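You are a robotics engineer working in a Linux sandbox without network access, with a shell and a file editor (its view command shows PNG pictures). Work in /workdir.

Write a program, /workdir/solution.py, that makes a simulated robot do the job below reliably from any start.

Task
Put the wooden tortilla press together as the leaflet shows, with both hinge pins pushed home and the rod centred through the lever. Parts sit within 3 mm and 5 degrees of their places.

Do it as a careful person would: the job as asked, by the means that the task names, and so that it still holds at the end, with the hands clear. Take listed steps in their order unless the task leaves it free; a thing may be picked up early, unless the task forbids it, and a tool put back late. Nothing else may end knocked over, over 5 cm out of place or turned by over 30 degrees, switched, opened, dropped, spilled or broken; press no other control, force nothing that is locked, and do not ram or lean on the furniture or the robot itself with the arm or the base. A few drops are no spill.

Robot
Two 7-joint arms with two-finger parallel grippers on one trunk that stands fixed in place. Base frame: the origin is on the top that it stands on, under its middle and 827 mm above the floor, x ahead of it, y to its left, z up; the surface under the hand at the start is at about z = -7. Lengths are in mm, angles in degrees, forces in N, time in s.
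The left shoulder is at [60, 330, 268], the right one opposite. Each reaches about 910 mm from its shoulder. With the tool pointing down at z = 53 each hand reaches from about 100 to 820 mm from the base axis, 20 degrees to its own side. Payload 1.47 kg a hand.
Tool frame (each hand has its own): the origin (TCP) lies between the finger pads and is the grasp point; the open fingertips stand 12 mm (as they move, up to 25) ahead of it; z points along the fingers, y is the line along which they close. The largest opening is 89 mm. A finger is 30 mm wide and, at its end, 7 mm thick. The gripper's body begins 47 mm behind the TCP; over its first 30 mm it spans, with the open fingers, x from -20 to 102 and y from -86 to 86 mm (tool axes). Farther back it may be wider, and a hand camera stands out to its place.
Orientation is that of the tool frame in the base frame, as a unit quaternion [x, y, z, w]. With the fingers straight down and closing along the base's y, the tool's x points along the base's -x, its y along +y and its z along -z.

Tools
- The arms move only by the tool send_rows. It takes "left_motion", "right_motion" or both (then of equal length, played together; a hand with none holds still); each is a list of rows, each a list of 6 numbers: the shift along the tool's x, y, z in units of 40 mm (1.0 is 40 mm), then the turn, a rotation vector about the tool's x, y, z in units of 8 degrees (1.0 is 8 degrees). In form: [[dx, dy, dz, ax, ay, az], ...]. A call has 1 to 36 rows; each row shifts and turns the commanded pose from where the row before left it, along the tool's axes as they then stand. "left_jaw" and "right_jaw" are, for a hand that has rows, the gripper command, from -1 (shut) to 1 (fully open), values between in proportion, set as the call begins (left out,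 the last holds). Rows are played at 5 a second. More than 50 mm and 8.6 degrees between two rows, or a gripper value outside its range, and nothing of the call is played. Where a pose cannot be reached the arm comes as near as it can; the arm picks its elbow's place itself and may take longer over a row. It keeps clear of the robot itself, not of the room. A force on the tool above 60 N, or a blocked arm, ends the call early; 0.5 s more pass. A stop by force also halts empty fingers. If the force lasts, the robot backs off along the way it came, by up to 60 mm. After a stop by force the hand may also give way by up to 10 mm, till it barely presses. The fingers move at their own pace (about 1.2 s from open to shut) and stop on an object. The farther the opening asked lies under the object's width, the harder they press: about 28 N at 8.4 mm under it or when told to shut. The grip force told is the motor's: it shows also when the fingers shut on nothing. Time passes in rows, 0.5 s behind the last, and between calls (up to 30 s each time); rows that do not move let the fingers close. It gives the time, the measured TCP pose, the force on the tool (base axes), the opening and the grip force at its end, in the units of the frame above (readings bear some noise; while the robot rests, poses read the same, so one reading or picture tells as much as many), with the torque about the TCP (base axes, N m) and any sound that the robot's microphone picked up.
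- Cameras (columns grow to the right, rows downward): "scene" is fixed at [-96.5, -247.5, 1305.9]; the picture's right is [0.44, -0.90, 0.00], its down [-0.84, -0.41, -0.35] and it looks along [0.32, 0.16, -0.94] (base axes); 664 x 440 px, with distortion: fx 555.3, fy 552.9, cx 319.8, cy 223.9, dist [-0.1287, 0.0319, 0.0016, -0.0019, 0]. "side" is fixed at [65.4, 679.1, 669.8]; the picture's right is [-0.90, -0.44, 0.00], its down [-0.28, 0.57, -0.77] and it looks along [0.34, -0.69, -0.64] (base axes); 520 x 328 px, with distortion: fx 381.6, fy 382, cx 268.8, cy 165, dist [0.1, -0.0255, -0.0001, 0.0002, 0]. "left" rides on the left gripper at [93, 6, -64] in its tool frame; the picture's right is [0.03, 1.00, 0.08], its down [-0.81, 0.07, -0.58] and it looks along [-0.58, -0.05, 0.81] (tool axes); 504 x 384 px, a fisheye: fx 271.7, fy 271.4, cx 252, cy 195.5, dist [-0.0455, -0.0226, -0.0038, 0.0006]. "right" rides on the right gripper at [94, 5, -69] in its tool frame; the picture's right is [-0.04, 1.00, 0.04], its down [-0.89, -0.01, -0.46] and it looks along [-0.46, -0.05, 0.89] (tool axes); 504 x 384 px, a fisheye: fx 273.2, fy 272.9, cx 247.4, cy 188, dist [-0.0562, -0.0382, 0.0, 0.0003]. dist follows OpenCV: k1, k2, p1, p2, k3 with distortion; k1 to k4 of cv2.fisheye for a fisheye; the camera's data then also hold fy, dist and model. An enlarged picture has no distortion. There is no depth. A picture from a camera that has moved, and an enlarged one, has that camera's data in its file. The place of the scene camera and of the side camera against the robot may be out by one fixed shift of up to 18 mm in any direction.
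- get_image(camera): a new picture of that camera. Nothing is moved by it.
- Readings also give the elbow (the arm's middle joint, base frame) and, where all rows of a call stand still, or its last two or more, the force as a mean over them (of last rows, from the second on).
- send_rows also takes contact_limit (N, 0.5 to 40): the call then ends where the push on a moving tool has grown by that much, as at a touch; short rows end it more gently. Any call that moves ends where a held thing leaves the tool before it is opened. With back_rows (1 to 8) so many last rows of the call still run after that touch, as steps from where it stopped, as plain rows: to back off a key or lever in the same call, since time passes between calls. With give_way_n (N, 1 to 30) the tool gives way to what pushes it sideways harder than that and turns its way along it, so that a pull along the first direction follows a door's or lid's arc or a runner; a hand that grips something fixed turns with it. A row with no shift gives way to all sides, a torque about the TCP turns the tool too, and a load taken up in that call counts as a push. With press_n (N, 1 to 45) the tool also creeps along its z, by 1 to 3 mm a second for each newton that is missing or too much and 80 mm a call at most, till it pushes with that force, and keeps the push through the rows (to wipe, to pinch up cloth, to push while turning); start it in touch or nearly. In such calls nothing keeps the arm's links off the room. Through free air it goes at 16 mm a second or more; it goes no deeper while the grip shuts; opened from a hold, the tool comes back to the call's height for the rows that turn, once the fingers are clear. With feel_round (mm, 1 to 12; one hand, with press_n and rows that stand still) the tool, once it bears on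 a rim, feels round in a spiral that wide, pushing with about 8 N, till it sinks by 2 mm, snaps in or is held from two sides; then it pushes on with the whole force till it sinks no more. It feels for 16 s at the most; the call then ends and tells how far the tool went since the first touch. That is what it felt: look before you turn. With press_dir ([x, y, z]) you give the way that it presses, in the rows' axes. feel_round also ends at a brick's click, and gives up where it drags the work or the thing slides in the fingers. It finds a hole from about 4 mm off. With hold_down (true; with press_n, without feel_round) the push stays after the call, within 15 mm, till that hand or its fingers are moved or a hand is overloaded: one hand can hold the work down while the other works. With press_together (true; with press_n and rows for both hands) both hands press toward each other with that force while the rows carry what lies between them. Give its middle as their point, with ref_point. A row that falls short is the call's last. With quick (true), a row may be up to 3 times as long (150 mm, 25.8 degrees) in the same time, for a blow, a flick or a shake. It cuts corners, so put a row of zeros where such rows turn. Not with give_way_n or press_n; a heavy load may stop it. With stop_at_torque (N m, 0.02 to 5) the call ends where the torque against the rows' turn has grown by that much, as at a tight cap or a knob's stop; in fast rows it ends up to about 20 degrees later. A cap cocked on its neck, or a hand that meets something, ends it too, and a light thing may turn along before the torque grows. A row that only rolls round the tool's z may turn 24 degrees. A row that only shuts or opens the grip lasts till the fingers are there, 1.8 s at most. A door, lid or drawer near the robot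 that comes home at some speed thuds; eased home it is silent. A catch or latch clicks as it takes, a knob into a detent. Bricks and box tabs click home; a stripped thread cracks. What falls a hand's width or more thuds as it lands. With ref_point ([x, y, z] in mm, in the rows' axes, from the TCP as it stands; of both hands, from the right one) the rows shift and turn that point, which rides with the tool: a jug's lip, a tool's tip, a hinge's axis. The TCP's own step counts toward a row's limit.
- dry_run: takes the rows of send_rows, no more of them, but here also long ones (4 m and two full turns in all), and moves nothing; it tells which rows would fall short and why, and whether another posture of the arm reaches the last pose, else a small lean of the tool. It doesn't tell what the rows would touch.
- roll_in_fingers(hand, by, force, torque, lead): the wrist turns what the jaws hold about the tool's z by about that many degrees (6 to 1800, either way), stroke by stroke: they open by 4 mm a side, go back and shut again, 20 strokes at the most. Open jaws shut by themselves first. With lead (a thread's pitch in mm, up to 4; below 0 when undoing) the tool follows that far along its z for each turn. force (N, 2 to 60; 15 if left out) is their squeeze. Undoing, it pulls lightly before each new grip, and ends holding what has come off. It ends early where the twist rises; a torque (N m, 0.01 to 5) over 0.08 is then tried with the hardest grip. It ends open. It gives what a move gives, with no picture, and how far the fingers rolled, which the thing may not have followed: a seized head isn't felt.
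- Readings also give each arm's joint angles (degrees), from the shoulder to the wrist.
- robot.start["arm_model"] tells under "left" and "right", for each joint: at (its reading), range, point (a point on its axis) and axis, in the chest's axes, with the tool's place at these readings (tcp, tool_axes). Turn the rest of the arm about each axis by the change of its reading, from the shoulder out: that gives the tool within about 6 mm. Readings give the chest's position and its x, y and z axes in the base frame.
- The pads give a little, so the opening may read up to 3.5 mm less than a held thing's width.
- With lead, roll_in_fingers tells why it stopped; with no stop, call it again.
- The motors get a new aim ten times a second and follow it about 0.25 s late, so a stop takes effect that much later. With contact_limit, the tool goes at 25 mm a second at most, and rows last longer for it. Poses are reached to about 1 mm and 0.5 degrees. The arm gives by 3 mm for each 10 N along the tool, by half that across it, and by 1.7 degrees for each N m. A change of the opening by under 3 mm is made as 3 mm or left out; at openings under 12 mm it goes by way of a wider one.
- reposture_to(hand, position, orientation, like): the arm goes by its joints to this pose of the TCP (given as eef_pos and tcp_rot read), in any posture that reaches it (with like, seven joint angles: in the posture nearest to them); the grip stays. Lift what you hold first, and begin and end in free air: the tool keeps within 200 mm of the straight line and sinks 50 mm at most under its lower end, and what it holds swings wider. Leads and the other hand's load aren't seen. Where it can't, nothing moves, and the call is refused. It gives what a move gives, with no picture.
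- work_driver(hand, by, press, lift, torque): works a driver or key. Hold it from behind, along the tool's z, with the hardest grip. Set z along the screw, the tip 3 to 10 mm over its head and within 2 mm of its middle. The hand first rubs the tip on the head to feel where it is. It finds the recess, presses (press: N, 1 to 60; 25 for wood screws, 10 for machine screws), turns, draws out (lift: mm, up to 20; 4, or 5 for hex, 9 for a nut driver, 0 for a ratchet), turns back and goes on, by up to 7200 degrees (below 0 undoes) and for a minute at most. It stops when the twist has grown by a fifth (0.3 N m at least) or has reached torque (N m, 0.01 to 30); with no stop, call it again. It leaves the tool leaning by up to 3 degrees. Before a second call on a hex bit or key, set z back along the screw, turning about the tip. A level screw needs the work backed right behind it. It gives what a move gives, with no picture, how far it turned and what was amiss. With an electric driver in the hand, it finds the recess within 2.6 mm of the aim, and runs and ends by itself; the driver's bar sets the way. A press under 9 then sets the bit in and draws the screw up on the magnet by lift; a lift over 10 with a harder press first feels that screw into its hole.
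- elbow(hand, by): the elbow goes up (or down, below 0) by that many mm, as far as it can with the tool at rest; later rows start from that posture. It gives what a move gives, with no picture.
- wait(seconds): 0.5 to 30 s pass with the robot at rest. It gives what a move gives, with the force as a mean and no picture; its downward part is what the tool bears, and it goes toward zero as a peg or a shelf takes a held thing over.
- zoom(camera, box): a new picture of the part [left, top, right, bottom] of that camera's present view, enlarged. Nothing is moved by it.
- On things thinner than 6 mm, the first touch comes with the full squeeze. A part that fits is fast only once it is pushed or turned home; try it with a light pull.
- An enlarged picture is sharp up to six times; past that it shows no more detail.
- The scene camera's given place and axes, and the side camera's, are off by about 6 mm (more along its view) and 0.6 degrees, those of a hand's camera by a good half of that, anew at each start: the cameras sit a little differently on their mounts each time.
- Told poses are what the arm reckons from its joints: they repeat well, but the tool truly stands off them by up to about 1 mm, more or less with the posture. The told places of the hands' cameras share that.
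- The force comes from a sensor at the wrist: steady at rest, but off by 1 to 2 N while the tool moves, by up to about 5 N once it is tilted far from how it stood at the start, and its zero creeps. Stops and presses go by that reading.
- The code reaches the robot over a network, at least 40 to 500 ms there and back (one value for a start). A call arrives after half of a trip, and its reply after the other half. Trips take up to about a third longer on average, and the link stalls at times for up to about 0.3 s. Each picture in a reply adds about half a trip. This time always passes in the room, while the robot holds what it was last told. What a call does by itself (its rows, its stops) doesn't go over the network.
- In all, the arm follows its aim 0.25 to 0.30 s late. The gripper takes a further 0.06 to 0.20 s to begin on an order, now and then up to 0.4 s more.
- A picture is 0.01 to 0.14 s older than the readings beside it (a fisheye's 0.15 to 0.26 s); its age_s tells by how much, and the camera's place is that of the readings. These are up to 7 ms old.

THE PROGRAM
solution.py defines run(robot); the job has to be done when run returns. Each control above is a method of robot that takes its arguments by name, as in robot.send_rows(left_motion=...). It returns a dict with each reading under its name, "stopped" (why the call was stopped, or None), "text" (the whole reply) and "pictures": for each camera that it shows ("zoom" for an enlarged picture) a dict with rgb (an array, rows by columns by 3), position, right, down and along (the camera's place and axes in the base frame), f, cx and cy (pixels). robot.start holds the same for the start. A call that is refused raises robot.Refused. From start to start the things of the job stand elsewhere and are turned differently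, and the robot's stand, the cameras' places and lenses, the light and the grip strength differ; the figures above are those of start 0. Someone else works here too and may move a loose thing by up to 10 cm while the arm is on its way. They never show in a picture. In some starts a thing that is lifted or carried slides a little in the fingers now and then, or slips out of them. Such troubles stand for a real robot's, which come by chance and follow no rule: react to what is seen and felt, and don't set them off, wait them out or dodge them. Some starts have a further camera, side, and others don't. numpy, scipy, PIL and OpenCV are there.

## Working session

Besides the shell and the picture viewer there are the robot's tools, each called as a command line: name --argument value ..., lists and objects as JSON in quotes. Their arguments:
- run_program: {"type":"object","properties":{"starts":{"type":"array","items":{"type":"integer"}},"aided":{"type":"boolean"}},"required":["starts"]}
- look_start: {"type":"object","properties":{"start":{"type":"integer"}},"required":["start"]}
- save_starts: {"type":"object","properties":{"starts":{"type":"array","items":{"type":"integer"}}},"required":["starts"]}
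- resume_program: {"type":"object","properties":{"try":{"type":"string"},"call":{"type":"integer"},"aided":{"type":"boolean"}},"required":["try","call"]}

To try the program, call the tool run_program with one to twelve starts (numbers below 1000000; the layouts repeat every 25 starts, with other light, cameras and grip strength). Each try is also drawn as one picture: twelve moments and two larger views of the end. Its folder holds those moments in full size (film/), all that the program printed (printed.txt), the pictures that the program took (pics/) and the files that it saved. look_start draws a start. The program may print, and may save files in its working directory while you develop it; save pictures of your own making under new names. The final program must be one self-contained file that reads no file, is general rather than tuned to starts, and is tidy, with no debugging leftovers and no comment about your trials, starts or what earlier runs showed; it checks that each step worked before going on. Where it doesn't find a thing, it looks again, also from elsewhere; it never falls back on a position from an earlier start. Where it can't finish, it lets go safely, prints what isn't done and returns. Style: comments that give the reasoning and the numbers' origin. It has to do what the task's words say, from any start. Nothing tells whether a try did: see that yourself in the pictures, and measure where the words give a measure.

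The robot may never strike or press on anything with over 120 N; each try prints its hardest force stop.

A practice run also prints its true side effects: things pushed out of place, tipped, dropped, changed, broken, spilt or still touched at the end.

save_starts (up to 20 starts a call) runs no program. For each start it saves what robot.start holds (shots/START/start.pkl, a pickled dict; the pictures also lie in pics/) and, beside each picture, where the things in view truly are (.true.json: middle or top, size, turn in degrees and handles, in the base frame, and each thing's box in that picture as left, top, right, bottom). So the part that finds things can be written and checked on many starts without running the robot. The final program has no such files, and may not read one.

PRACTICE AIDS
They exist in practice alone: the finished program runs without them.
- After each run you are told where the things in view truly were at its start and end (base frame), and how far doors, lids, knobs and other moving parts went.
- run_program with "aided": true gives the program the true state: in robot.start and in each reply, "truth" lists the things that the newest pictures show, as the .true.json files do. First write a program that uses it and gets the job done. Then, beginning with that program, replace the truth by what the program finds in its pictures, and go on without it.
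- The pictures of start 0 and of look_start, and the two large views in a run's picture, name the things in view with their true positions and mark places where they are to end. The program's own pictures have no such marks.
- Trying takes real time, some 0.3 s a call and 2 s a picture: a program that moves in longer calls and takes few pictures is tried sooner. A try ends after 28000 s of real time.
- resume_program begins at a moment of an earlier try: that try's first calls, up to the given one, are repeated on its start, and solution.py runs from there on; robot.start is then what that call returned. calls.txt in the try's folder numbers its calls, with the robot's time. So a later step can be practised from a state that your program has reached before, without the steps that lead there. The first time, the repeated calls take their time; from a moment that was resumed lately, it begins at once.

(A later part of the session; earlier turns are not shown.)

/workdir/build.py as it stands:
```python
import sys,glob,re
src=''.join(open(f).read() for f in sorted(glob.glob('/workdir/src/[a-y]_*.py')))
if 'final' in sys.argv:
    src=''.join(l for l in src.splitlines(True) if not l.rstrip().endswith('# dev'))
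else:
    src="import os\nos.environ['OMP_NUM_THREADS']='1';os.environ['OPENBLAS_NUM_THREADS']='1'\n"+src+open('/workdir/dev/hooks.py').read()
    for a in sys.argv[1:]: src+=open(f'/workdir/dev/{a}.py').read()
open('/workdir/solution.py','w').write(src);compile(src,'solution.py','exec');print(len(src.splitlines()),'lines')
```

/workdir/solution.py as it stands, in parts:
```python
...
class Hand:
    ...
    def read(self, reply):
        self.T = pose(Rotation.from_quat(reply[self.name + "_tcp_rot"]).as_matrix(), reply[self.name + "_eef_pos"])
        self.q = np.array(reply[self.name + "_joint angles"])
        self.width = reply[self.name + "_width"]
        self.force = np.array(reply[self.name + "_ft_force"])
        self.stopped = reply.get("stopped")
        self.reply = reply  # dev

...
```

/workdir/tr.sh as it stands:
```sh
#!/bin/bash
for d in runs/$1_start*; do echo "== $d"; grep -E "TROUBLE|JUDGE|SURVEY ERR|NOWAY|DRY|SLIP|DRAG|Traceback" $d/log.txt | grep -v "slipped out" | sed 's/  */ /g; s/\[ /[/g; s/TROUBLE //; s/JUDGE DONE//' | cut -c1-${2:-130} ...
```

```bash
cd /workdir && cat det.sh && cat dev/t_det.py && cat src/e_detect.py
```

```text
(python dev/t_det.py 025_start0 1 2 025_start3 025_start4 5 > /tmp/a.txt 2>&1 & python dev/t_det.py 6 7 8 9 025_start10 11 > /tmp/b.txt 2>&1; wait); cat /tmp/a.txt /tmp/b.txt | sed 's/\b0\././g'
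exec(open('/workdir/dev/base.py').read())
L=[];note=lambda *a:L.append(a)
class R: pass
def stock(st,V=None):
    V0,tr=load(st);V=V or [v for v in V0 if v.tag=='survey']
    r=R();r.start=pickle.load(open(f'/workdir/shots/{st}/start.pkl','rb'));j=Job(r)
    return j,Stocktaking(j.bench,[V[:9],V[9:18]]).run(),tr
if __name__=='__main__':
  for a in sys.argv[1:]:
    st=int(a.split('start')[-1]);L.clear();t=time.time();j,miss,tr=stock(st,loadf(a,1)[0] if 'start' in a else None);b=j.bench
    s=[t for t in tr if 'board' in t['name']][0]['size'][0]/780
    print('start',st,'missing',miss,'ds%',round(100*(b.scale/s-1),2),'table',round(b.table,1),[float(a[2]) for a in L if 'sized' in a[0]],round(time.time()-t),'s')
    o=[]
    for th in [t for t in b.things() if t.kind not in ('stand','leaflet')]:
        c=(th.T@shift(y=148.5*(th.kind=='leaflet'),z=2.5*(th.kind=='board')))[:3,3]
        o.append(f"{th.kind[:5]} {min(np.linalg.norm(c-x['centre']) for x in tr if KIND.get(x['name'])==th.kind):.1f}")
    print('   ',' '.join(o));print('   ',' '.join(f'{a[1][:5]}{a[2]}:{a[3]}/{a[4]}' for a in L if 'cand' in a[0] and a[1] in KIT))
    pickle.dump((b.scale,b.table,[(t.kind,t.T) for t in b.things() if t.kind!='stand']),open(f'/workdir/v/stock{st}.pkl','wb'))


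# ---------------------------------------------------------------------------
# Finding things on the table
# ---------------------------------------------------------------------------

class Chart:
    """Views from above, merged into one map for each height: only what really is at that
    height coincides in all of them. A map's layers are edges of eight directions, red and steel."""

    CELL = 2.0
    CORNER, CELLS = np.array([40.0, -520.0]), np.array([380, 520])  # all that the hands can reach

    def __init__(self, views):
        self.maps = {}
        self.sheets = [self._sheet(view) for view in views]

    def _sheet(self, view):
        """A view's layers on the plane z = 0, and a last one that tells where it sees anything."""
        eye, ray = view.T[:3, 3], view.T[:3, :3] @ np.r_[(len(view.rgb) / 2 - view.centre) / view.f, 1]
        corner = (eye - ray * eye[2] / ray[2])[:2] - 330
        grid = np.dstack([*(np.mgrid[:660, :660] + corner[:, None, None]), np.zeros((660, 660))])
        image = view.sample(view.pixels(grid))
        steepness = []
        for blur in (2.4, 0.8):
            dx, dy = np.gradient(cv2.GaussianBlur(image, None, blur), axis=(0, 1))
            steepness.append(np.sqrt((dx ** 2 + dy ** 2).sum(2)))
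        sharp = np.maximum(steepness[1] - steepness[0], 0) ** 2
        doubled = np.arctan2(*(cv2.GaussianBlur(a.sum(2), None, 1.2) for a in (-2 * dx * dy, dy ** 2 - dx ** 2)))
        layers = [sharp / (sharp + 0.02 ** 2) * np.maximum(np.cos(doubled - k * np.pi / 4), 0) ** 2 for k in range(8)]
        layers = [cv2.dilate(layer, np.ones((3, 3))) for layer in layers] + list(np.moveaxis(paints(image), 2, 0))
        layers = np.dstack([cv2.GaussianBlur(a, None, 1.0) - cv2.blur(a, (41, 41)) for a in layers])[::2, ::2]
        seen = view.shows(grid[3::6, 3::6].reshape(-1, 3)).reshape(110, 110).astype(np.float32)
        seen = cv2.resize(cv2.erode(seen, np.ones((3, 3))), (330, 330))[..., None]
        return eye, corner, (100 * np.dstack([layers * seen, seen])).astype(np.int16)

    def map(self, z):
        """The layers at a height, in percent."""
        z = 4 * round(z / 4)
        if z not in self.maps:
            total = 0
            for eye, corner, sheet in self.sheets:
                spread = eye[2] / (eye[2] - z)
                x, y = (eye[:2] + (self.CORNER - eye[:2]) * spread - corner) / self.CELL
                total += cv2.warpAffine(sheet, np.array([[spread, 0, y], [0, spread, x]]), self.CELLS[::-1],
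                                        flags=cv2.INTER_LINEAR | cv2.WARP_INVERSE_MAP)
            # Where few views agree that counts for less.
            self.maps[z] = np.moveaxis(total[..., :-1] / (total[..., -1:] / np.float32(100) + 0.7), 2, 0).astype(np.int8, "C")
        return self.maps[z]

    def places(self, shape, rest, count):
        """The likeliest (merit, pose) of a shape, turned about z and shifted from its pose `rest`."""
        lines = shape.outline(carry(inv(rest), rest[:3, 3] + 400 * Z))
        lines = lines[carry(rest, lines[:, :3])[:, 2] < 160]  # higher up the views hardly overlap
        lines = lines[np.linspace(0, len(lines) - 1, int(np.clip(len(lines) / 8, 40, 120))).astype(int)]
        ways = lines[:, 3:] @ rest[:3, :3].T
        points, bearings = carry(rest, lines[:, :3]), np.degrees(np.arctan2(ways[:, 1], ways[:, 0]))
        spots, paint = painted(shape, rest)
        points = np.r_[points, spots]
        maps = [self.map(z) for z in points[:, 2]]
        best, yaws = np.zeros(self.CELLS, np.int16), np.zeros(self.CELLS)
        radius = max(np.linalg.norm(points[:, :2], axis=1).max(), 25)
        for yaw in np.arange(0, 360, np.degrees(4 / radius)):  # steps of 4 mm at the rim
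            cells = np.round(carry(turn(Z, yaw), points)[:, :2] / self.CELL).astype(int)
            (x0, y0), (x1, y1) = (-cells.min(0)).clip(0), self.CELLS - cells.max(0).clip(0)
            if x0 < x1 and y0 < y1:
                total = np.zeros((x1 - x0, y1 - y0), np.int16)
                directions = np.round((bearings + yaw) / 22.5).astype(int) % 8
                for layers, (x, y), k in zip(maps, cells, np.r_[directions, 8 + paint]):
                    total += layers[k, x0 + x:x1 + x, y0 + y:y1 + y]
                better = total > best[x0:x1, y0:y1]
                best[x0:x1, y0:y1][better], yaws[x0:x1, y0:y1][better] = total[better], yaw
        peaks = np.argwhere((best == cv2.dilate(best, np.ones((7, 7)))) & (best > 0))
        peaks = peaks[np.argsort(-best[tuple(peaks.T)])[:count]]
        return [(best[x, y] / len(points), shift(*(self.CORNER + self.CELL * np.array([x, y]))) @ turn(Z, yaws[x, y]) @ rest)
                for x, y in peaks]


KIT = {"plate": 1, "lever": 1, "pin": 2, "rod": 1, "tall post": 2, "short post": 2}  # the plainest to see first


class Stocktaking:
    """Puts on the bench what some views from above show. The chart proposes places, a fit in
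    the views themselves decides, and what has been found rules out its room for the rest."""

    SEEN = 0.3  # from so far off, things score less than FOUND

    def __init__(self, bench, overviews):
        self.bench, self.overviews, self.views = bench, overviews, sum(overviews, [])
        self.chart, self.before = Chart(self.views), bench.loose

    def reconcile(self, shape, T, size=0.0):
        """The arms disagree by up to 2 mm, which a fit in the views of both takes for 3 mm of height.
        So fit a shape in each overview alone, and shift the views till it is in one place in all."""
        fits = [(fit(shape, T, views, freedom(T, pose(), (2, 2, 3), (0, 0, 0.4), size), tolerance=0.7), views)
                for views in self.overviews]
        note("  reconcile", *[(round(f.score, 2), round(f.size, 4), f.T[:3, 3]) for f, _ in fits])  # dev
        fits = [(found, views) for found, views in fits if found.score > FOUND]
        if not fits:
            return T, 1.0
        T = T @ nudge(np.mean([offset(T, found.T) for found, _ in fits], 0))
        for found, views in fits:
            for view in views:
                change = pose(at=(T - found.T)[:3, 3])
                view.T, view.near = change @ view.T, [thing.at(change @ thing.T) for thing in view.near]
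        self.chart = Chart(self.views)
        return T, np.mean([found.size for found, _ in fits])

    def fitted(self, shape, T, kind, size=0.0, leaning=False):
        points = carry(T, shape.outline(carry(inv(T), T[:3, 3] + 400 * Z))[::9, :3])
        shares = np.array([view.shows(points).mean() for view in self.views])
        views = [self.views[i] for i in np.argsort(-shares)[:None if kind == "board" else 8] if shares[i]]
        spin = 170 / np.ptp(points, axis=0).max()
        flat = freedom(T, pose(), (2.5, 2.5, 0.7 + 1.5 * size), (0, 0, max(spin, 0.5)), size)
        others = self.bench.things(self.bench.press if kind == "base" else ())
        if kind == "leaflet":
            return fit(shape, T, views, freedom(T, T, (8, 2, 2), (2, 1, 1)), others, tolerance=1.2)
        if leaning:
            T = fit(shape, T, views, freedom(T, pose(), 3, min(2.5 * spin, 8)), others, tolerance=0.9, most=120).T
            return fit(shape, T, views, freedom(T, pose(), 1.5, min(spin, 4)), others, tolerance=0.9, most=120)
        if kind in ROUND:  # which may lie across an edge
            found = fit_firmly(shape, T, views, flat, freedom(T, pose(), 3, 1.5 * spin), others, tolerance=0.9, most=120)
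            return crosswise(shape, found, views, others, tolerance=0.9, most=120) if found.score > self.SEEN else found
        if "post" in kind:
            found = fit(shape, T, views, flat, others, tolerance=0.9, most=120)
            T = end_for_end(shape, found.T, views, others) if found.score > self.SEEN else found.T
            return found if T is found.T else fit(shape, T, views, 0 * flat, others, tolerance=0.9, search=False, most=120)
        return fit(shape, T, views, flat, others, tolerance=0.9)

    def likeliest(self, shape, rests, count):
        places = [place for rest in rests for place in self.chart.places(shape, rest, count)]
        return [T for _, T in sorted(places, key=lambda place: -place[0])]

    def sized(self, kind, guesses, doubt):
        """The best fit from some guesses of pose and of the kit's size, and the size by that fit."""
        found, s = max(((self.fitted(make_shapes(s)[kind], T, kind, doubt), s) for T, s in guesses),
                       key=lambda pair: pair[0].score)
        note("  sized", kind, round(found.score, 2), s * found.size, found.T[:3, 3])  # dev
        return found, round(s * found.size, 4)

    def size_up(self):
        """The base tells the table's height, which is within 1 cm of z = -7, and the kit's size;
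        the board, being three times as long, then tells that size better."""
        bench = self.bench
        guesses = sorted(((*place, s) for s in np.arange(0.9, 1.09, 0.03) for z in (10, 18, 26)
                          for place in self.chart.places(make_shapes(s)["base"], shift(z=z), 1)), key=lambda g: -g[0])
        base, s = self.sized("base", [(T, s) for _, T, s in guesses[:3]], 1.5)
        base, s = self.sized("base", [(base.T @ turn(Z, flip), s + more) for flip in (0, 180) for more in (-0.01, 0, 0.01)], 0.7)
        if base.score < self.SEEN:
            return False
        place, size = self.reconcile(make_shapes(s)["base"], base.T, 0.5)
        s = round(s * size, 4)
        board, board_size = self.sized("board", [(T, s + more) for more in (-0.006, 0, 0.006) for T in self.likeliest(
            make_shapes(s + more)["board"], [shift(z=place[2, 3] - 15 * s)], 1)], 0.3)
        s = board_size if board.score > FOUND else s
        bench.scale, bench.shapes, bench.table = s, make_shapes(s), place[2, 3] - 25 * s
        bench.press = [Thing("base", bench.shapes["base"], place)]
        return True

    def find_press(self):
        bench, shape = self.bench, Group(self.bench.press)
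        guesses = [bench.base.T] + self.likeliest(shape, [shift(z=bench.base.T[2, 3])], 3)
        found = max((self.fitted(shape, T, "base") for T in guesses), key=lambda f: f.score)
        note("  press", round(found.score, 2), offset(bench.base.T, found.T))  # dev
        if found.score > self.SEEN:
            bench.put_press(self.reconcile(shape, found.T)[0])
        return found.score > self.SEEN

    def can_lie(self, thing):
        """Whether a thing is borne by something and not inside anything; the board's sockets and cradles
        are hollow. The leaflet's margin looks just like the rod, which therefore has to be clear of it."""
        def gap_to(own, kinds, boxes=None):
            solids = [t.solids()[:boxes] for t in self.bench.things() if t.kind in kinds]
            return clearance(own, np.concatenate(solids)) if solids else np.inf

        whole = thing.solids()
        bottom = extent(whole)[0]
        level = thing.kind not in ROUND and np.abs(thing.T[2, :3]).max() > 0.9995  # then its middle must be borne
        foot = placed(shift(*thing.T[:2, 3], bottom), box(3, 3, (0, 1))[None]) if level else whole
        return min(bottom - self.bench.table, gap_to(foot, ("board", "base", *KIT))) < 4 \
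            and min(bottom - self.bench.table, gap_to(whole, ("board",), 1), gap_to(whole, ("base", "stand", *KIT))) > -4 \
            and (thing.kind != "rod" or gap_to(whole, ("stand",)) > 12)

    def guesses(self, kind, leaning):
        """Where a thing may be: in one of its seats, where it was, or on the table or on something flat."""
        bench, shape = self.bench, self.bench.shapes[kind]
        board = bench.table + 10 * bench.scale
        if kind == "board":
            return self.likeliest(shape, [shift(z=board)], 2)
        if kind == "leaflet":  # leaning back, away from the robot
            return [T for T in self.likeliest(shape, [shift(z=bench.table) @ turn(X, 63)], 60) if T[0, 1] > 0.3][:8]
        levels = [bench.table, board] + [t.T[2, 3] + t.shape.boxes[0, 1, 2] for t in bench.things()
                                         if t.kind in ("base", "plate")]
        levels += [board + 15 * bench.scale] * leaning  # on the sockets
        levels += [extent(t.solids())[1] for t in bench.things() if (t.kind, kind) == ("plate", "lever")]
        rests = [raised(T, z) for T in (leaning_poses if leaning else resting_poses)(kind, shape) for z in levels]
        rests += [shift(z=board + CRADLES[2] * bench.scale)] * (kind == "rod")
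        lying = (T for T in self.likeliest(shape, rests, 30) if self.can_lie(Thing(kind, shape, T)))
        seats = [bench.base.T @ seat.T for seat in bench.seats() if seat.kind == kind]
        if kind in ROUND:
            seats = [lengthwise(shape, T @ shift(x), self.views, bench.things()) for T in seats for x in (-40, 40)]
        stayed = [t.T for t in self.before if t.kind == kind]
        return seats + stayed + list(itertools.islice(lying, 30 if leaning or "post" in kind else 12))

    def background(self, thing):
        """The score of a thing in the first survey's views, if no such part lay there: then it is a
        figment. That holds only as long as what the first survey found is not in doubt."""
        views, parts = self.bench.at_first
        if any(part.kind == t.kind == thing.kind and gap(part.T, t.T)[0] < 15
               for part in parts for t in [thing, *self.bench.doubted]):
            return 0.0
        spread = freedom(thing.T, pose(), 1, 1)
        return max(0.0, fit(thing.shape, thing.T, views, spread, tolerance=0.9, search=False, most=120).score)

    def candidates(self, kind, leaning=False):
        """The things of a kind that the views bear out, each with its merit; most real ones have over 1."""
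        bench, shape = self.bench, self.bench.shapes[kind]
        for T in self.guesses(kind, leaning):
            found = self.fitted(shape, T, kind, leaning=leaning)
            thing = Thing(kind, shape, upright(kind, found.T))
            possible = kind not in KIT or self.can_lie(thing) or bench.seat_of(thing)
            if possible and found.score > self.SEEN and found.paint > PAINTED:
                doubts = sum(t.kind == kind and gap(t.T, found.T)[0] < 8 for t in bench.doubted)
                expected = kind in FLAT and bool(bench.seat_of(thing)) \
                    or not doubts and any(t.kind == kind and gap(t.T, found.T)[0] < 4 for t in self.before)
                # A shadow can look just like the rod, but it does not lie in the cradles.
                cradled = any(np.linalg.norm(carry(t.T, CRADLES * bench.scale) - found.T[:3, 3]) < 20
                              for t in bench.fixed if (t.kind, kind) == ("board", "rod"))
                # With more freedom, a shape fits better by chance too.
                merit = found.score + found.worse_half + (found.paint - 1) / 2 - 0.2 * leaning
                thing.why = round(found.score, 2), round(found.worse_half, 2), round(found.paint, 2), leaning  # dev
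                yield merit + cradled + 0.3 * expected - 0.7 * doubts - self.background(thing), thing

    def lacking(self, kind):
        return KIT.get(kind, 1) - sum(t.kind == kind for t in self.bench.things())

    def accept(self, candidates, least=-np.inf):
        """Put the best of some candidates on the bench, as far as they are lacking and have a `least` merit."""
        bench = self.bench
        for merit, thing in sorted(candidates, key=lambda candidate: -candidate[0]):
            alike = [t for t in bench.things() if t.kind == thing.kind]
            if all(gap(t.T, thing.T)[0] > 15 and clearance(t.solids(), thing.solids()) > -8 for t in alike):
                note("  cand", thing.kind, self.lacking(thing.kind) * (merit > least), round(merit, 2), *thing.why, thing.T[:3, 3], thing.T[2, :3])  # dev
                if merit < least or not self.lacking(thing.kind):
                    return
                (bench.loose if thing.kind in KIT else bench.fixed).append(thing)
                if thing.kind == "leaflet":
                    bench.fixed.append(Thing("stand", bench.shapes["leaflet's stand"], thing.T))

    def find(self, kind, thoroughly):
        """Put the things of a kind that are plain to see on the bench; `thoroughly`, the likeliest for the rest too."""
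        lying = list(self.candidates(kind)) if self.lacking(kind) else []
        self.accept(lying, 1)
        if thoroughly and self.lacking(kind):
            self.accept(lying + list(self.candidates(kind, leaning=True) if kind in KIT else []))

    def run(self):
        """Gives the kinds of things that were not found. Small parts hide one another, so the
        faint ones are left till the plain ones are known."""
        bench = self.bench
        bench.fixed, bench.loose = [], []
        if not (self.find_press() if bench.press else self.size_up()):
            return ["base"]
        large, small = ["board", "leaflet", *FLAT], [kind for kind in KIT if kind not in FLAT]
        for kinds, thoroughly in ((large, True), (small, False), (small, True)):
            for kind in kinds:
                self.find(kind, thoroughly)
        missing = list(filter(self.lacking, large + small))
        if not missing and not bench.at_first[0]:
            bench.at_first = self.views, [thing.at(thing.T) for thing in bench.things()]
        return missing
```

```bash
cd /workdir && time ./det.sh
```

```text
bash: ./det.sh: Permission denied

real	0m0.000s
user	0m0.000s
sys	0m0.000s
```

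```bash
cd /workdir && time bash det.sh
```

```text
start 0 missing [] ds% -.11 table -6.2 [.91, .92, .77] 59 s
    board .8 base 1.1 plate 1.4 lever 1.4 pin 1.0 pin 1.0 rod 1.1 tall  1.1 tall  .7 short 1.1 short .8
    plate1:1.33/.71 lever1:1.58/.93 pin2:1.61/.95 pin1:1.39/.88 rod1:2.04/.66 rod0:.55/.59 tall 2:1.62/.85 tall 1:1.61/.84 tall 0:.46/.33 short2:1.65/.86 short1:1.52/.81 short0:.55/.37
start 1 missing [] ds% -.13 table -5.7 [.26, .89, .78] 59 s
    board 1.0 base .8 plate 1.2 lever .9 pin .8 pin .8 rod 1.6 tall  .5 tall  1.1 short 1.2 short 1.1
    plate1:1.23/.67 lever1:1.45/.88 pin2:1.78/1.01 pin1:1.65/.97 rod1:2.5/.86 rod0:.84/.69 tall 2:1.7/.88 tall 1:1.67/.87 tall 0:1.14/.7 short2:1.52/.8 short1:1.52/.79 short0:1.11/.66
start 2 missing [] ds% -.05 table -6.4 [.12, .77, .68] 56 s
    board 1.2 base 1.7 plate 1.6 lever 2.4 pin .4 pin 1.8 rod 1.8 tall  1.3 tall  1.5 short 1.6 short .9
    plate1:1.47/.77 lever1:1.53/.87 pin2:1.29/.81 pin1:1.05/.76 rod1:1.91/.64 rod0:.78/.68 tall 2:1.47/.76 tall 1:1.47/.77 tall 0:.6/.4 short2:1.56/.81 short1:1.34/.72 short0:.9/.58
start 3 missing [] ds% -.09 table -5.5 [.24, .81, .62] 225 s
    board 1.6 base 1.9 plate 2.0 lever 1.9 pin 1.1 pin 1.5 rod 1.7 short 1.4 short 1.8 tall  .9 tall  2.5
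    plate1:1.52/.8 lever0:.97/.63 lever1:.97/.63 pin2:1.82/1.03 pin1:1.25/.76 rod1:2.04/.65 rod0:.4/.53 tall 0:1.0/.58 short2:1.16/.62 short1:1.1/.64 short0:.89/.58 tall 0:1.0/.58 tall 2:1.0/.58 tall 1:.72/.38 tall 0:.58/.5
start 4 missing [] ds% .04 table -.8 [.6, .64, .7] 81 s
    board 1.1 base .7 plate 1.5 lever 1.0 pin 1.1 rod 1.8 tall  .8 tall  .9 short 1.4 short 1.3 pin 2.3
    plate1:1.08/.57 lever1:1.17/.74 pin2:1.1/.75 pin0:.22/.32 rod1:2.0/.64 tall 2:1.59/.81 tall 1:1.14/.61 tall 0:.49/.42 short2:1.61/.82 short1:1.48/.77 short0:.88/.6 pin0:.22/.32 pin1:.76/.74
start 5 missing [] ds% .03 table -3.8 [.53, .74, .76] 58 s
    board 1.1 base 1.3 plate 1.0 lever .5 pin .4 pin 1.5 rod 1.7 tall  1.3 tall  .9 short 1.3 short .7
    plate1:1.27/.69 lever1:1.18/.75 pin2:1.33/.84 pin1:1.24/.84 rod1:2.13/.72 rod0:.59/.6 tall 2:1.57/.83 tall 1:1.48/.79 tall 0:.63/.39 short2:1.69/.86 short1:1.51/.79 short0:.9/.56
start 6 missing [] ds% .01 table -10.1 [.7, .78, .74] 66 s
    board 1.1 base 1.3 plate .6 lever 1.1 pin .9 rod 4.0 tall  .7 tall  .9 short 1.7 short 1.2 pin .4
    plate1:1.34/.7 lever1:1.33/.79 pin2:1.18/.79 pin0:.95/.75 rod1:2.05/.67 rod0:.01/.34 tall 2:1.59/.84 tall 1:1.57/.83 tall 0:.56/.34 short2:1.6/.83 short1:1.36/.73 short0:.56/.44 pin1:1.09/.8 pin0:.21/.33
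start 7 missing [] ds% .17 table -6.9 [.83, .83, .74] 80 s
    board 1.1 base 1.4 plate 1.3 lever 1.0 pin .8 rod 1.2 tall  .3 tall  .7 short 1.2 short 1.1 pin 1.3
    plate1:1.35/.71 lever1:1.55/.89 pin2:1.07/.78 pin0:.81/.68 rod1:2.34/.81 rod0:.51/.52 tall 2:1.58/.83 tall 1:1.43/.77 tall 0:.63/.39 short2:1.52/.8 short1:1.31/.72 short0:.52/.35 pin0:.81/.68 pin1:.81/.68
start 8 missing [] ds% -.03 table -.9 [.27, .67, .64] 57 s
    board 1.5 base 1.4 plate 2.3 lever 1.6 pin 1.7 pin 1.5 rod 1.2 tall  .6 tall  2.2 short .9 short 1.1
    plate1:1.32/.69 lever1:1.39/.83 pin2:1.29/.81 pin1:1.28/.84 rod1:1.6/.52 tall 2:1.32/.7 tall 1:1.24/.69 tall 0:.84/.54 short2:1.62/.83 short1:1.43/.75 short0:.92/.55
start 9 missing [] ds% -.04 table -10.0 [.55, .87, .8] 83 s
    board .4 base 1.0 plate 1.2 lever .5 pin .5 pin 1.3 rod 1.5 tall  1.0 tall  .9 short .8 short 1.2
    plate1:1.4/.73 lever1:1.54/.88 pin2:1.41/.89 pin1:1.12/.79 rod1:1.87/.64 tall 2:1.78/.91 tall 1:1.36/.75 tall 0:.86/.59 short0:.99/.6 short0:.99/.6 short2:.99/.6 short1:.98/.59 short0:.49/.31
start 10 missing [] ds% -.11 table -1.8 [.51, .65, .79] 58 s
    board 1.0 base .6 plate .5 lever 1.1 pin 1.5 pin .8 rod 2.7 tall  .9 tall  1.0 short 1.2 short 2.0
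    plate1:1.44/.75 lever1:1.37/.82 pin2:1.42/.9 pin1:1.3/.83 rod1:1.88/.61 rod0:.86/.7 tall 2:1.6/.85 tall 1:1.56/.82 tall 0:.54/.34 short2:1.47/.77 short1:1.28/.72 short0:.56/.34
start 11 missing [] ds% -.12 table -8.8 [.6, .78, .74] 201 s
    board 1.3 base 1.6 plate 1.5 lever .5 pin 3.0 pin 3.0 rod 2.7 tall  1.5 tall  2.0 short 1.3 short 1.7
    plate1:1.15/.63 lever0:.78/.56 lever1:.78/.56 pin2:1.94/1.07 pin1:1.15/.79 rod1:2.04/.73 rod0:.45/.53 tall 2:1.63/.84 tall 1:1.49/.79 tall 0:1.01/.65 short2:1.48/.78 short0:1.0/.62 short0:1.0/.62 short1:1.07/.71 short0:.89/.58
real	9m4.526s
user	17m41.634s
sys	0m7.254s
```

```bash
cd /workdir && python build.py && cp -r src /tmp/src_037 && python -c "import ast;ast.parse(open('solution.py').read())" && cat dev/hooks.py | head -80
```

```text
2558 lines


# ---- dev hooks ----
import os, pickle, time, traceback
np.set_printoptions(suppress=True, linewidth=200, precision=2)
_t0 = time.time(); _n = [0]
def note(*a):
    with open('log.txt', 'a') as f: print(f'{time.time()-_t0:4.0f}', *a, file=f)
def show(tag, views, things, others):
    ims = []
    for v in views:
        im = (255*(v.rgb/255.)**0.7).astype('u1')
        for t in things:
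            L = carry(t.T, t.shape.outline(carry(inv(t.T), v.T[:3, 3]))[:, :3]); L = L[v.shows(L, others + [o for o in things if o is not t])]
            u = np.round(v.pixels(L)).astype(int); im[u[:, 1], u[:, 0]] = (0, 255, 0)
        ims.append(cv2.resize(im, (504, 504)))
    _n[0] += 1
    pickle.dump(dict(tag=tag,views=[dict(rgb=cv2.imencode('.png',v.rgb)[1],T=v.T,f=v.f,cast=v.cast,c=v.centre,near=[(t.kind,t.shape.boxes,t.T) for t in v.near]) for v in views[-4:]],things=[(t.kind,t.T) for t in things],others=[(t.kind,t.T) for t in others],scale=_job[0].bench.scale),open(f'f{_n[0]:03d}.pkl','wb'))
    if ims: cv2.imwrite(f'f{_n[0]:03d}_{tag}.jpg', np.hstack(ims[-4:])[..., ::-1], [cv2.IMWRITE_JPEG_QUALITY, 90]); note('   pic', _n[0])
_run = run; _job = []; _init = Job.__init__
def _init2(self, robot): _job.append(self); _init(self, robot)
Job.__init__ = _init2
def run(robot):
    try: _run(robot)
    except BaseException:
        note(traceback.format_exc()); raise SystemExit('crash, see log')
def keep_survey(job, overviews):
    _n[0] += 1; b = job.bench; views = sum(overviews, [])
    pickle.dump(dict(tag='survey',sizes=[len(o) for o in overviews],table=b.table,views=[dict(rgb=cv2.imencode('.png',v.rgb)[1],T=v.T,f=v.f,cast=v.cast,c=v.centre,near=[(t.kind,t.shape.boxes,t.T) for t in v.near]) for v in views],things=[(t.kind,t.T) for t in b.press],others=[(t.kind,t.T) for t in b.fixed+b.loose],scale=b.scale),open(f'f{_n[0]:03d}.pkl','wb')); note('   survey pic', _n[0])
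    if _n[0] == 1:
        pickle.dump({k: v for k, v in job.robot.start.items()}, open('start.pkl', 'wb'))
_KIND={'press base':'base','short hinge post':'short post','tall lever post':'tall post','hinge pin':'pin','pressing plate':'plate','press lever':'lever','lever rod':'rod','tortilla press board':'board'}
def _truth(robot, cams=('scene',)):
    out = []
    for c in cams:
        tr = robot.get_image(camera=c).get('truth') or []
        if isinstance(tr, dict): tr = tr.get('things') or [x for v in tr.values() for x in (v['things'] if isinstance(v, dict) else v)]
        out += [x for x in tr if x['name'] in _KIND and not any(o['centre'] == x['centre'] and o['name'] == x['name'] for o in out)]
    return out
def _judge(robot):
    tr = _truth(robot, ('scene', _job[0].hand.name))
    b = [x for x in tr if x['name'] == 'press base']
    if not b: return
    s = b[0]['size'][1] / 270; seats = [t for v in leaflet_steps(s).values() for t in v]
    def errs(d):
        B = pose(at=b[0]['centre']) @ turn(Z, b[0]['yaw'] + d)
        return [(_KIND[x['name']], min(np.linalg.norm((B @ t.T)[:3, 3] - x['centre']) for t in seats if t.kind == _KIND[x['name']])) for x in tr if _KIND[x['name']] in [t.kind for t in seats]]
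    E = min((errs(d) for d in np.linspace(-.5, .5, 11)), key=lambda E: sum(min(e, 5) ** 2 for _, e in E))
    note('JUDGE DONE', len(E), ' '.join(f'{k[:5]} {e:.1f}' for k, e in E))
_withdraw = Job.withdraw
def _withdraw2(self):
    _withdraw(self)
    try: _judge(self.robot)
    except Exception: note(traceback.format_exc())
Job.withdraw = _withdraw2
_keep = keep_survey
def keep_survey(job, overviews):
    _keep(job, overviews)
    try:
        f = f'f{_n[0]:03d}.pkl'; D = pickle.load(open(f, 'rb')); D['truth'] = _truth(job.robot); pickle.dump(D, open(f, 'wb')); _tr[:] = D['truth']
    except Exception: note(traceback.format_exc())
import fcntl
_Stock = Stocktaking; _tr = []
class Stocktaking:
    def __init__(self, *a): self.a = a
    def run(self):
        while True:
            for k in range(3):
                with open(f'/tmp/stock{k}.lock', 'w') as f:
                    try: fcntl.flock(f, fcntl.LOCK_EX | fcntl.LOCK_NB)
                    except OSError: continue
                    r = _Stock(*self.a).run()
                    for t in self.a[0].loose:
                        e = min([np.linalg.norm(t.T[:3, 3] - x['centre']) for x in _tr if _KIND[x['name']] == t.kind], default=-1)
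                        if e > 4.5: note('SURVEY ERR', t.kind, t.T[:3, 3], round(e, 1), [x['centre'] for x in _tr if _KIND[x['name']] == t.kind])
                    return r
            __import__('select').select([], [], [], 1)
```

run_program --starts '[12,13,14,15,16,17]' --aided false

```text
start 12: the program ran to its end; ended at 1205 s after 806 calls; force stops 0; side effects: none; picture: runs/037_start12/film.png
truly, at the start (base frame, mm): press base middle [368.0, 1.0, 21.0], turned -76.0 degrees; short hinge post middle [250.0, -358.0, 30.0], turned -75.0 degrees; tall lever post middle [542.0, -304.0, 42.0], turned 14.0 degrees; hinge pin middle [439.0, 143.0, 14.0], turned -176.0 degrees; short hinge post middle [552.0, -89.0, 9.0], turned -107.0 degrees; tall lever post middle [338.0, -358.0, 52.0], turned 161.0 degrees; hinge pin middle [418.0, -359.0, 14.0], turned -100.0 degrees; pressing plate middle [398.0, 278.0, 29.0], turned -175.0 degrees; press lever middle [298.0, -173.0, 17.0], turned 97.0 degrees; lever rod middle [241.0, -273.0, 20.0], turned -89.0 degrees; tortilla press leaflet middle [675.0, 11.0, 129.0], turned -91.0 degrees; tortilla press board middle [363.0, 3.0, 9.0], turned -89.0 degrees
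truly, at the end (base frame, mm): press base middle [368.0, 3.0, 21.0], turned -76.0 degrees; short hinge post middle [489.0, -35.0, 42.0], turned 103.0 degrees; tall lever post middle [257.0, -2.0, 63.0], turned 104.0 degrees; hinge pin middle [456.0, 92.0, 49.0], turned 104.0 degrees; short hinge post middle [456.0, 94.0, 42.0], turned -76.0 degrees; tall lever post middle [267.0, -45.0, 63.0], turned -76.0 degrees; hinge pin middle [488.0, -32.0, 49.0], turned -77.0 degrees; pressing plate middle [386.0, 8.0, 58.0], turned -75.0 degrees; press lever middle [367.0, 4.0, 92.0], turned -76.0 degrees; lever rod middle [262.0, -22.0, 91.0], turned 104.0 degrees

start 13: the program ran to its end; ended at 2507 s after 1706 calls; force stops 0; side effects: none; picture: runs/037_start13/film.png
truly, at the start (base frame, mm): press base middle [346.0, -5.0, 15.0], turned -86.0 degrees; short hinge post middle [484.0, -235.0, 24.0], turned -82.0 degrees; tall lever post middle [478.0, -176.0, 46.0], turned 58.0 degrees; hinge pin middle [402.0, 268.0, 7.0], turned 14.0 degrees; short hinge post middle [407.0, -358.0, 24.0], turned 111.0 degrees; tall lever post middle [219.0, -312.0, 46.0], turned 132.0 degrees; hinge pin middle [361.0, -362.0, 7.0], turned -105.0 degrees; pressing plate middle [264.0, 234.0, 23.0], turned -14.0 degrees; press lever middle [305.0, -169.0, 11.0], turned 74.0 degrees; lever rod middle [245.0, -290.0, 14.0], turned -86.0 degrees; tortilla press leaflet middle [670.0, 2.0, 123.0], turned -87.0 degrees; tortilla press board middle [356.0, -4.0, 3.0], turned -86.0 degrees
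truly, at the end (base frame, mm): press base middle [346.0, -5.0, 15.0], turned -86.0 degrees; short hinge post middle [400.0, 114.0, 23.0], turned -89.0 degrees; tall lever post middle [478.0, -176.0, 46.0], turned 58.0 degrees; hinge pin middle [451.0, 67.0, 43.0], turned 92.0 degrees; short hinge post middle [451.0, 70.0, 36.0], turned -88.0 degrees; tall lever post middle [220.0, -312.0, 46.0], turned 132.0 degrees; hinge pin middle [400.0, 94.0, 50.0], turned -89.0 degrees; pressing plate middle [362.0, 1.0, 53.0], turned -89.0 degrees; press lever middle [306.0, -169.0, 11.0], turned 74.0 degrees; lever rod middle [245.0, -289.0, 14.0], turned -86.0 degrees
Gave up: the short post is not where it was
Not done: short posts in the wide-set mortises; plate between the short posts; hinge pins pushed home; tall posts in the close-set mortises; lever between the tall posts; rod centred through the lever

start 14: the program ran to its end; ended at 1061 s after 649 calls; force stops 0; side effects: none; picture: runs/037_start14/film.png
truly, at the start (base frame, mm): press base middle [400.0, 42.0, 19.0], turned 98.0 degrees; short hinge post middle [480.0, -277.0, 27.0], turned 123.0 degrees; tall lever post middle [410.0, -197.0, 49.0], turned 150.0 degrees; hinge pin middle [196.0, 122.0, 11.0], turned -79.0 degrees; short hinge post middle [407.0, -77.0, 27.0], turned -64.0 degrees; tall lever post middle [437.0, -306.0, 49.0], turned -25.0 degrees; hinge pin middle [321.0, -262.0, 11.0], turned 34.0 degrees; pressing plate middle [344.0, 292.0, 26.0], turned -94.0 degrees; press lever middle [363.0, -157.0, 15.0], turned 96.0 degrees; lever rod middle [234.0, -270.0, 17.0], turned 92.0 degrees; tortilla press board middle [351.0, 4.0, 6.0], turned -88.0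 degrees; tortilla press leaflet middle [678.0, 25.0, 127.0], turned -84.0 degrees
truly, at the end (base frame, mm): press base middle [399.0, 42.0, 19.0], turned 98.0 degrees; short hinge post middle [285.0, 93.0, 39.0], turned -82.0 degrees; tall lever post middle [510.0, 35.0, 60.0], turned 98.0 degrees; hinge pin middle [302.0, -34.0, 46.0], turned -82.0 degrees; short hinge post middle [302.0, -37.0, 39.0], turned -82.0 degrees; tall lever post middle [504.0, 78.0, 60.0], turned 98.0 degrees; hinge pin middle [285.0, 90.0, 46.0], turned 98.0 degrees; pressing plate middle [381.0, 40.0, 55.0], turned 98.0 degrees; press lever middle [401.0, 43.0, 88.0], turned 97.0 degrees; lever rod middle [507.0, 56.0, 88.0], turned -82.0 degrees

start 15: the program ran to its end; ended at 1165 s after 758 calls; force stops 0; side effects: none; picture: runs/037_start15/film.png
truly, at the start (base frame, mm): press base middle [349.0, -4.0, 21.0], turned -95.0 degrees; short hinge post middle [498.0, -237.0, 29.0], turned 147.0 degrees; tall lever post middle [243.0, -186.0, 50.0], turned -47.0 degrees; hinge pin middle [510.0, 101.0, 10.0], turned 110.0 degrees; short hinge post middle [176.0, -195.0, 20.0], turned -67.0 degrees; tall lever post middle [544.0, -144.0, 26.0], turned 86.0 degrees; hinge pin middle [403.0, -338.0, 13.0], turned -88.0 degrees; pressing plate middle [332.0, 295.0, 28.0], turned 36.0 degrees; press lever middle [334.0, -141.0, 17.0], turned 74.0 degrees; lever rod middle [221.0, -257.0, 20.0], turned 89.0 degrees; tortilla press board middle [348.0, 9.0, 9.0], turned -91.0 degrees; tortilla press leaflet middle [668.0, -110.0, 129.0], turned -87.0 degrees
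truly, at the end (base frame, mm): press base middle [350.0, -4.0, 21.0], turned -95.0 degrees; short hinge post middle [460.0, 52.0, 41.0], turned 85.0 degrees; tall lever post middle [241.0, -15.0, 62.0], turned -95.0 degrees; hinge pin middle [459.0, 49.0, 48.0], turned 84.0 degrees; short hinge post middle [448.0, -78.0, 41.0], turned -95.0 degrees; tall lever post middle [245.0, 28.0, 62.0], turned -95.0 degrees; hinge pin middle [448.0, -76.0, 47.0], turned -95.0 degrees; pressing plate middle [367.0, -5.0, 57.0], turned -95.0 degrees; press lever middle [348.0, -3.0, 90.0], turned -96.0 degrees; lever rod middle [242.0, 7.0, 89.0], turned -96.0 degrees

start 16: the program ran to its end; ended at 1206 s after 748 calls; force stops 0; side effects: none; picture: runs/037_start16/film.png
truly, at the start (base frame, mm): press base middle [314.0, 100.0, 23.0], turned -82.0 degrees; short hinge post middle [484.0, -174.0, 32.0], turned 156.0 degrees; tall lever post middle [368.0, -92.0, 54.0], turned 167.0 degrees; hinge pin middle [500.0, 204.0, 16.0], turned 35.0 degrees; short hinge post middle [481.0, -297.0, 32.0], turned -58.0 degrees; tall lever post middle [402.0, -150.0, 54.0], turned -108.0 degrees; hinge pin middle [283.0, -111.0, 16.0], turned -10.0 degrees; pressing plate middle [319.0, 344.0, 31.0], turned -84.0 degrees; press lever middle [325.0, -324.0, 19.0], turned -78.0 degrees; lever rod middle [281.0, -232.0, 22.0], turned 98.0 degrees; tortilla press board middle [370.0, 60.0, 11.0], turned -82.0 degrees; tortilla press leaflet middle [734.0, 65.0, 131.0], turned -85.0 degrees
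truly, at the end (base frame, mm): press base middle [316.0, 101.0, 23.0], turned -82.0 degrees; short hinge post middle [432.0, 49.0, 44.0], turned 97.0 degrees; tall lever post middle [208.0, 64.0, 66.0], turned 98.0 degrees; hinge pin middle [432.0, 52.0, 51.0], turned -83.0 degrees; short hinge post middle [414.0, 182.0, 44.0], turned 98.0 degrees; tall lever post middle [202.0, 108.0, 66.0], turned 98.0 degrees; hinge pin middle [414.0, 180.0, 51.0], turned 98.0 degrees; pressing plate middle [335.0, 103.0, 61.0], turned -82.0 degrees; press lever middle [314.0, 102.0, 95.0], turned -82.0 degrees; lever rod middle [205.0, 87.0, 94.0], turned 98.0 degrees

start 17: the program ran to its end; ended at 1166 s after 735 calls; force stops 0; side effects: none; picture: runs/037_start17/film.png
truly, at the start (base frame, mm): press base middle [316.0, -11.0, 23.0], turned -92.0 degrees; short hinge post middle [406.0, -280.0, 31.0], turned 72.0 degrees; tall lever post middle [425.0, -350.0, 52.0], turned 51.0 degrees; hinge pin middle [389.0, 127.0, 16.0], turned -155.0 degrees; short hinge post middle [322.0, -291.0, 31.0], turned -29.0 degrees; tall lever post middle [297.0, -361.0, 52.0], turned 176.0 degrees; hinge pin middle [269.0, -243.0, 16.0], turned 15.0 degrees; pressing plate middle [256.0, 311.0, 30.0], turned 98.0 degrees; press lever middle [366.0, -138.0, 19.0], turned -95.0 degrees; lever rod middle [205.0, -264.0, 22.0], turned -89.0 degrees; tortilla press board middle [321.0, 0.0, 11.0], turned -89.0 degrees; tortilla press leaflet middle [625.0, 59.0, 132.0], turned -89.0 degrees
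truly, at the end (base frame, mm): press base middle [316.0, -10.0, 23.0], turned -92.0 degrees; short hinge post middle [417.0, -77.0, 42.0], turned 88.0 degrees; tall lever post middle [212.0, 15.0, 63.0], turned 88.0 degrees; hinge pin middle [417.0, -75.0, 49.0], turned -92.0 degrees; short hinge post middle [421.0, 49.0, 42.0], turned 88.0 degrees; tall lever post middle [211.0, -27.0, 63.0], turned 88.0 degrees; hinge pin middle [421.0, 47.0, 49.0], turned 88.0 degrees; pressing plate middle [334.0, -11.0, 58.0], turned -92.0 degrees; press lever middle [315.0, -10.0, 90.0], turned -92.0 degrees; lever rod middle [212.0, -5.0, 89.0], turned 87.0 degrees
```

```bash
cd /workdir && bash tr.sh 037
```

```text
== runs/037_start12
 342 Lost('the short post has been moved')
== runs/037_start13
 514 SLIP at [461.1 -98.8 67.8]
 700 Trouble('the pin lies otherwise than thought')
 734 Trouble('the pin lies otherwise than thought')
 868 Trouble('the pin has turned in the fingers')
 904 Lost('the pin is not where it was')
1321 Trouble('the pin lies otherwise than thought')
1335 Lost('the short post is not where it was')
1810 Lost('the short post is not where it was')
2062 Lost('the short post is not where it was')
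2309 Lost('the short post is not where it was')
2512 Lost('the short post is not where it was')
2755 Lost('the short post is not where it was')
2959 Lost('the short post is not where it was')
3190 Lost('the short post is not where it was')
3432 Lost('the short post is not where it was')
3636 Lost('the short post is not where it was')
3855 Lost('the short post is not where it was')
4086 NOWAY left [27. 0. 8. 107. -0. 58. -56.] [-89. -41. 75. 148. 24. 107. 132.] y: it found no way there; nothing moved
4100 Lost('the short post is not where it was')
== runs/037_start14
== runs/037_start15
 664 Trouble('the pin lies otherwise than thought')
1167 Lost('the tall post is not where it was')
== runs/037_start16
 913 Trouble('the pin has turned in the fingers')
== runs/037_start17
 913 SLIP at [399.1 -181.1 201.1]
```

```bash
cd /workdir && cat seg.sh ev.sh; grep -E "MOVE|TROUBLE|SEEN|SURVEY|BRACE" runs/037_start13/log.txt | cut -c1-220 | head -80
```

```text
#!/bin/bash
awk -v a=$2 -v b=$3 '$1+0>=a && $1+0<=b' $1/log.txt | grep -v ${S:-swing} | sed 's/  */ /g; s/\[ /[/g; s/-0\. /0 /g; s/0\. /0 /g' | cut -c1-170
#!/bin/bash
# events only
for r in "$@"; do echo "== $r"; grep -E "MOVE|TROUBLE|SEEN|Error|DONE|SURVEY" $r/log.txt | sed 's/  */ /g; s/\[ /[/g; s/-0\. /0 /g; s/0\. /0 /g; s/\.[0-9]* *\([] ]\)/&/g' | cut -c1-${W:-120}; done
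 182 SURVEY 2 missing []
 182 MOVE short post right 0.84 [ 410.03 -356.23   49.47] -> [451.19  68.88  35.53] True lean 15 15 [-0.   -3.69 25.59] [-0.   -0.97 -0.26] 39.808
 273 SEEN short post [0.61 0.   0.13]
 273 MOVE short post right 0.89 [ 484.   -235.25   49.55] -> [458.99 -66.27  35.94] True lean 0 0 [-0.    0.   25.65] [-1.  0. -0.] 49.728
 332 SEEN short post [0.23 0.   0.08]
 332 MOVE plate right 0.84 [259.15 213.89  51.84] -> [365.86  -4.12  52.48] True lean 0 0 [ -0.   -20.34  29.15] [-1.  0. -0.] 43.775999999999996
 396 SEEN plate [0.4 0.  0. ]
 421 MOVE pin right 4.18 [ 362.28 -382.39   33.09] -> [459.85 -80.49  42.85] True lean 17 15 [-21.77  -6.44  24.02] [ 0.97 -0.07  0.25] 33.856
 480 BRACE left [451.71  61.28  86.18] 20
 533 TROUBLE Lost('a part slipped out of the fingers')
 659 SURVEY 2 missing []
 676 MOVE pin left 6.49 [ 462.82 -129.67   51.68] -> [400.     0.    60.79] False lean 6 6 [-32.28   0.    18.4 ] [-1.  0. -0.] 33.856
 700 TROUBLE Trouble('the pin lies otherwise than thought')
 717 MOVE pin left 7.01 [ 462.55 -129.7    50.68] -> [400.     0.    60.79] False lean 6 6 [-32.28   0.    18.4 ] [-1.  0. -0.] 33.856
 734 TROUBLE Trouble('the pin lies otherwise than thought')
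 749 SEEN finally short post [0.32 0.   0.26]
 749 SEEN finally short post [2.19 0.   0.4 ]
 750 SEEN finally plate [0.65 0.   0.26]
 759 MOVE pin left 6.54 [ 462.83 -116.85   54.4 ] -> [400.     0.    60.29] False lean 12 6 [-17.48   0.    20.29] [-1.  0. -0.] 33.856
 816 SEEN pin None
 826 MOVE pin left 3.6 [406.34 -30.21  88.16] -> [451.2   67.09  42.65] True lean 15 0 [-32.28  -6.13  22.89] [-1.  0. -0.] 33.856
 868 TROUBLE Trouble('the pin has turned in the fingers')
 874 MOVE pin left 1.68 [406.4  -19.72  89.82] -> [396.11  -0.01  61.02] False lean 33 33 [-24.05  -7.14  26.36] [-0.91 -0.1   0.39] 0
 904 TROUBLE Lost('the pin is not where it was')
1064 SURVEY 2 missing []
1068 MOVE pin left 4.12 [437.47 275.92  29.64] -> [451.3   66.78  42.8 ] True lean 9 21 [-38.3    0.    18.54] [-0.97  0.   -0.26] 33.856
1148 BRACE right [459.53 -64.04  83.65] 0
1243 SEEN pin [0.84 0.   0.19]
1273 MOVE pin right 8.15 [399.63 -36.71  87.04] -> [461.21 -80.11  42.95] True lean 39 21 [-14.04   0.    22.2 ] [-0.97  0.    0.26] 33.856
1321 TROUBLE Trouble('the pin lies otherwise than thought')
1335 SEEN finally short post [0.76 0.   0.98]
1335 TROUBLE Lost('the short post is not where it was')
1527 SURVEY 2 missing []
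1599 MOVE short post left 0.51 [396.81  23.17 102.4 ] -> [ 340.   -120.     23.51] False lean 11 7 [-1.81  0.   25.53] [ 0.99 -0.    0.13] 49.728
1657 SEEN short post None
1745 MOVE short post left 0.67 [ 339.65 -118.49   49.35] -> [400.   120.    23.51] False lean 8 7 [-1.81  0.   25.53] [ 0.99 -0.    0.13] 49.728
1810 TROUBLE Lost('the short post is not where it was')
1994 SURVEY 2 missing []
2036 MOVE short post right 1.55 [176.89 275.75  50.46] -> [360.  120.   23.5] False lean 24 22 [-0.   -5.46 26.24] [0.   0.92 0.38] 39.808
2062 TROUBLE Lost('the short post is not where it was')
2221 SURVEY 2 missing []
2285 MOVE short post left 0.85 [438.46  -4.35 102.04] -> [360.   120.    23.67] False lean 8 8 [-0.   -1.86 25.95] [-0.   -0.99 -0.13] 39.808
2309 TROUBLE Lost('the short post is not where it was')
2460 SURVEY 2 missing []
2491 SEEN finally plate [5.21 0.24 2.08]
2492 SEEN finally pin [0.6  0.   0.03]
2492 SEEN finally short post [0.31 0.   0.8 ]
2512 TROUBLE Lost('the short post is not where it was')
2673 SURVEY 2 missing []
2721 MOVE short post left 6.74 [178.13 321.41  35.26] -> [480.   120.    23.47] False lean 54 30 [-6.92  0.   26.21] [ 0.87 -0.    0.5 ] 49.728
2755 TROUBLE Lost('the short post is not where it was')
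2924 SURVEY 2 missing []
2959 TROUBLE Lost('the short post is not where it was')
3126 SURVEY 2 missing []
3160 SEEN finally pin [0.72 0.   0.04]
3160 SEEN finally short post [0.95 0.13 2.51]
3190 TROUBLE Lost('the short post is not where it was')
3354 SURVEY 2 missing []
3398 MOVE short post right 5.76 [176.93 342.37  47.51] -> [360.   120.    23.42] False lean 33 15 [ 3.58 -0.   25.18] [ 0.97 -0.   -0.26] 49.728
3432 TROUBLE Lost('the short post is not where it was')
3594 SURVEY 2 missing []
3636 TROUBLE Lost('the short post is not where it was')
3801 SURVEY 2 missing []
3835 SEEN finally pin [1.06 0.   0.07]
3835 SEEN finally short post [0.29 0.   0.65]
3838 MOVE short post right 0.82 [ 488.31 -316.41   54.25] -> [ 482.23 -281.94   23.97] False lean 0 0 [  0.     0.   -30.28] [-0.74  0.67  0.  ] 0
3855 TROUBLE Lost('the short post is not where it was')
4022 SURVEY 2 missing []
4069 MOVE short post left 7.84 [181.64 325.59  46.05] -> [480.   120.    23.45] False lean 56 37 [-8.43  0.   26.07] [ 0.79 -0.    0.61] 49.728
4100 TROUBLE Lost('the short post is not where it was')
```

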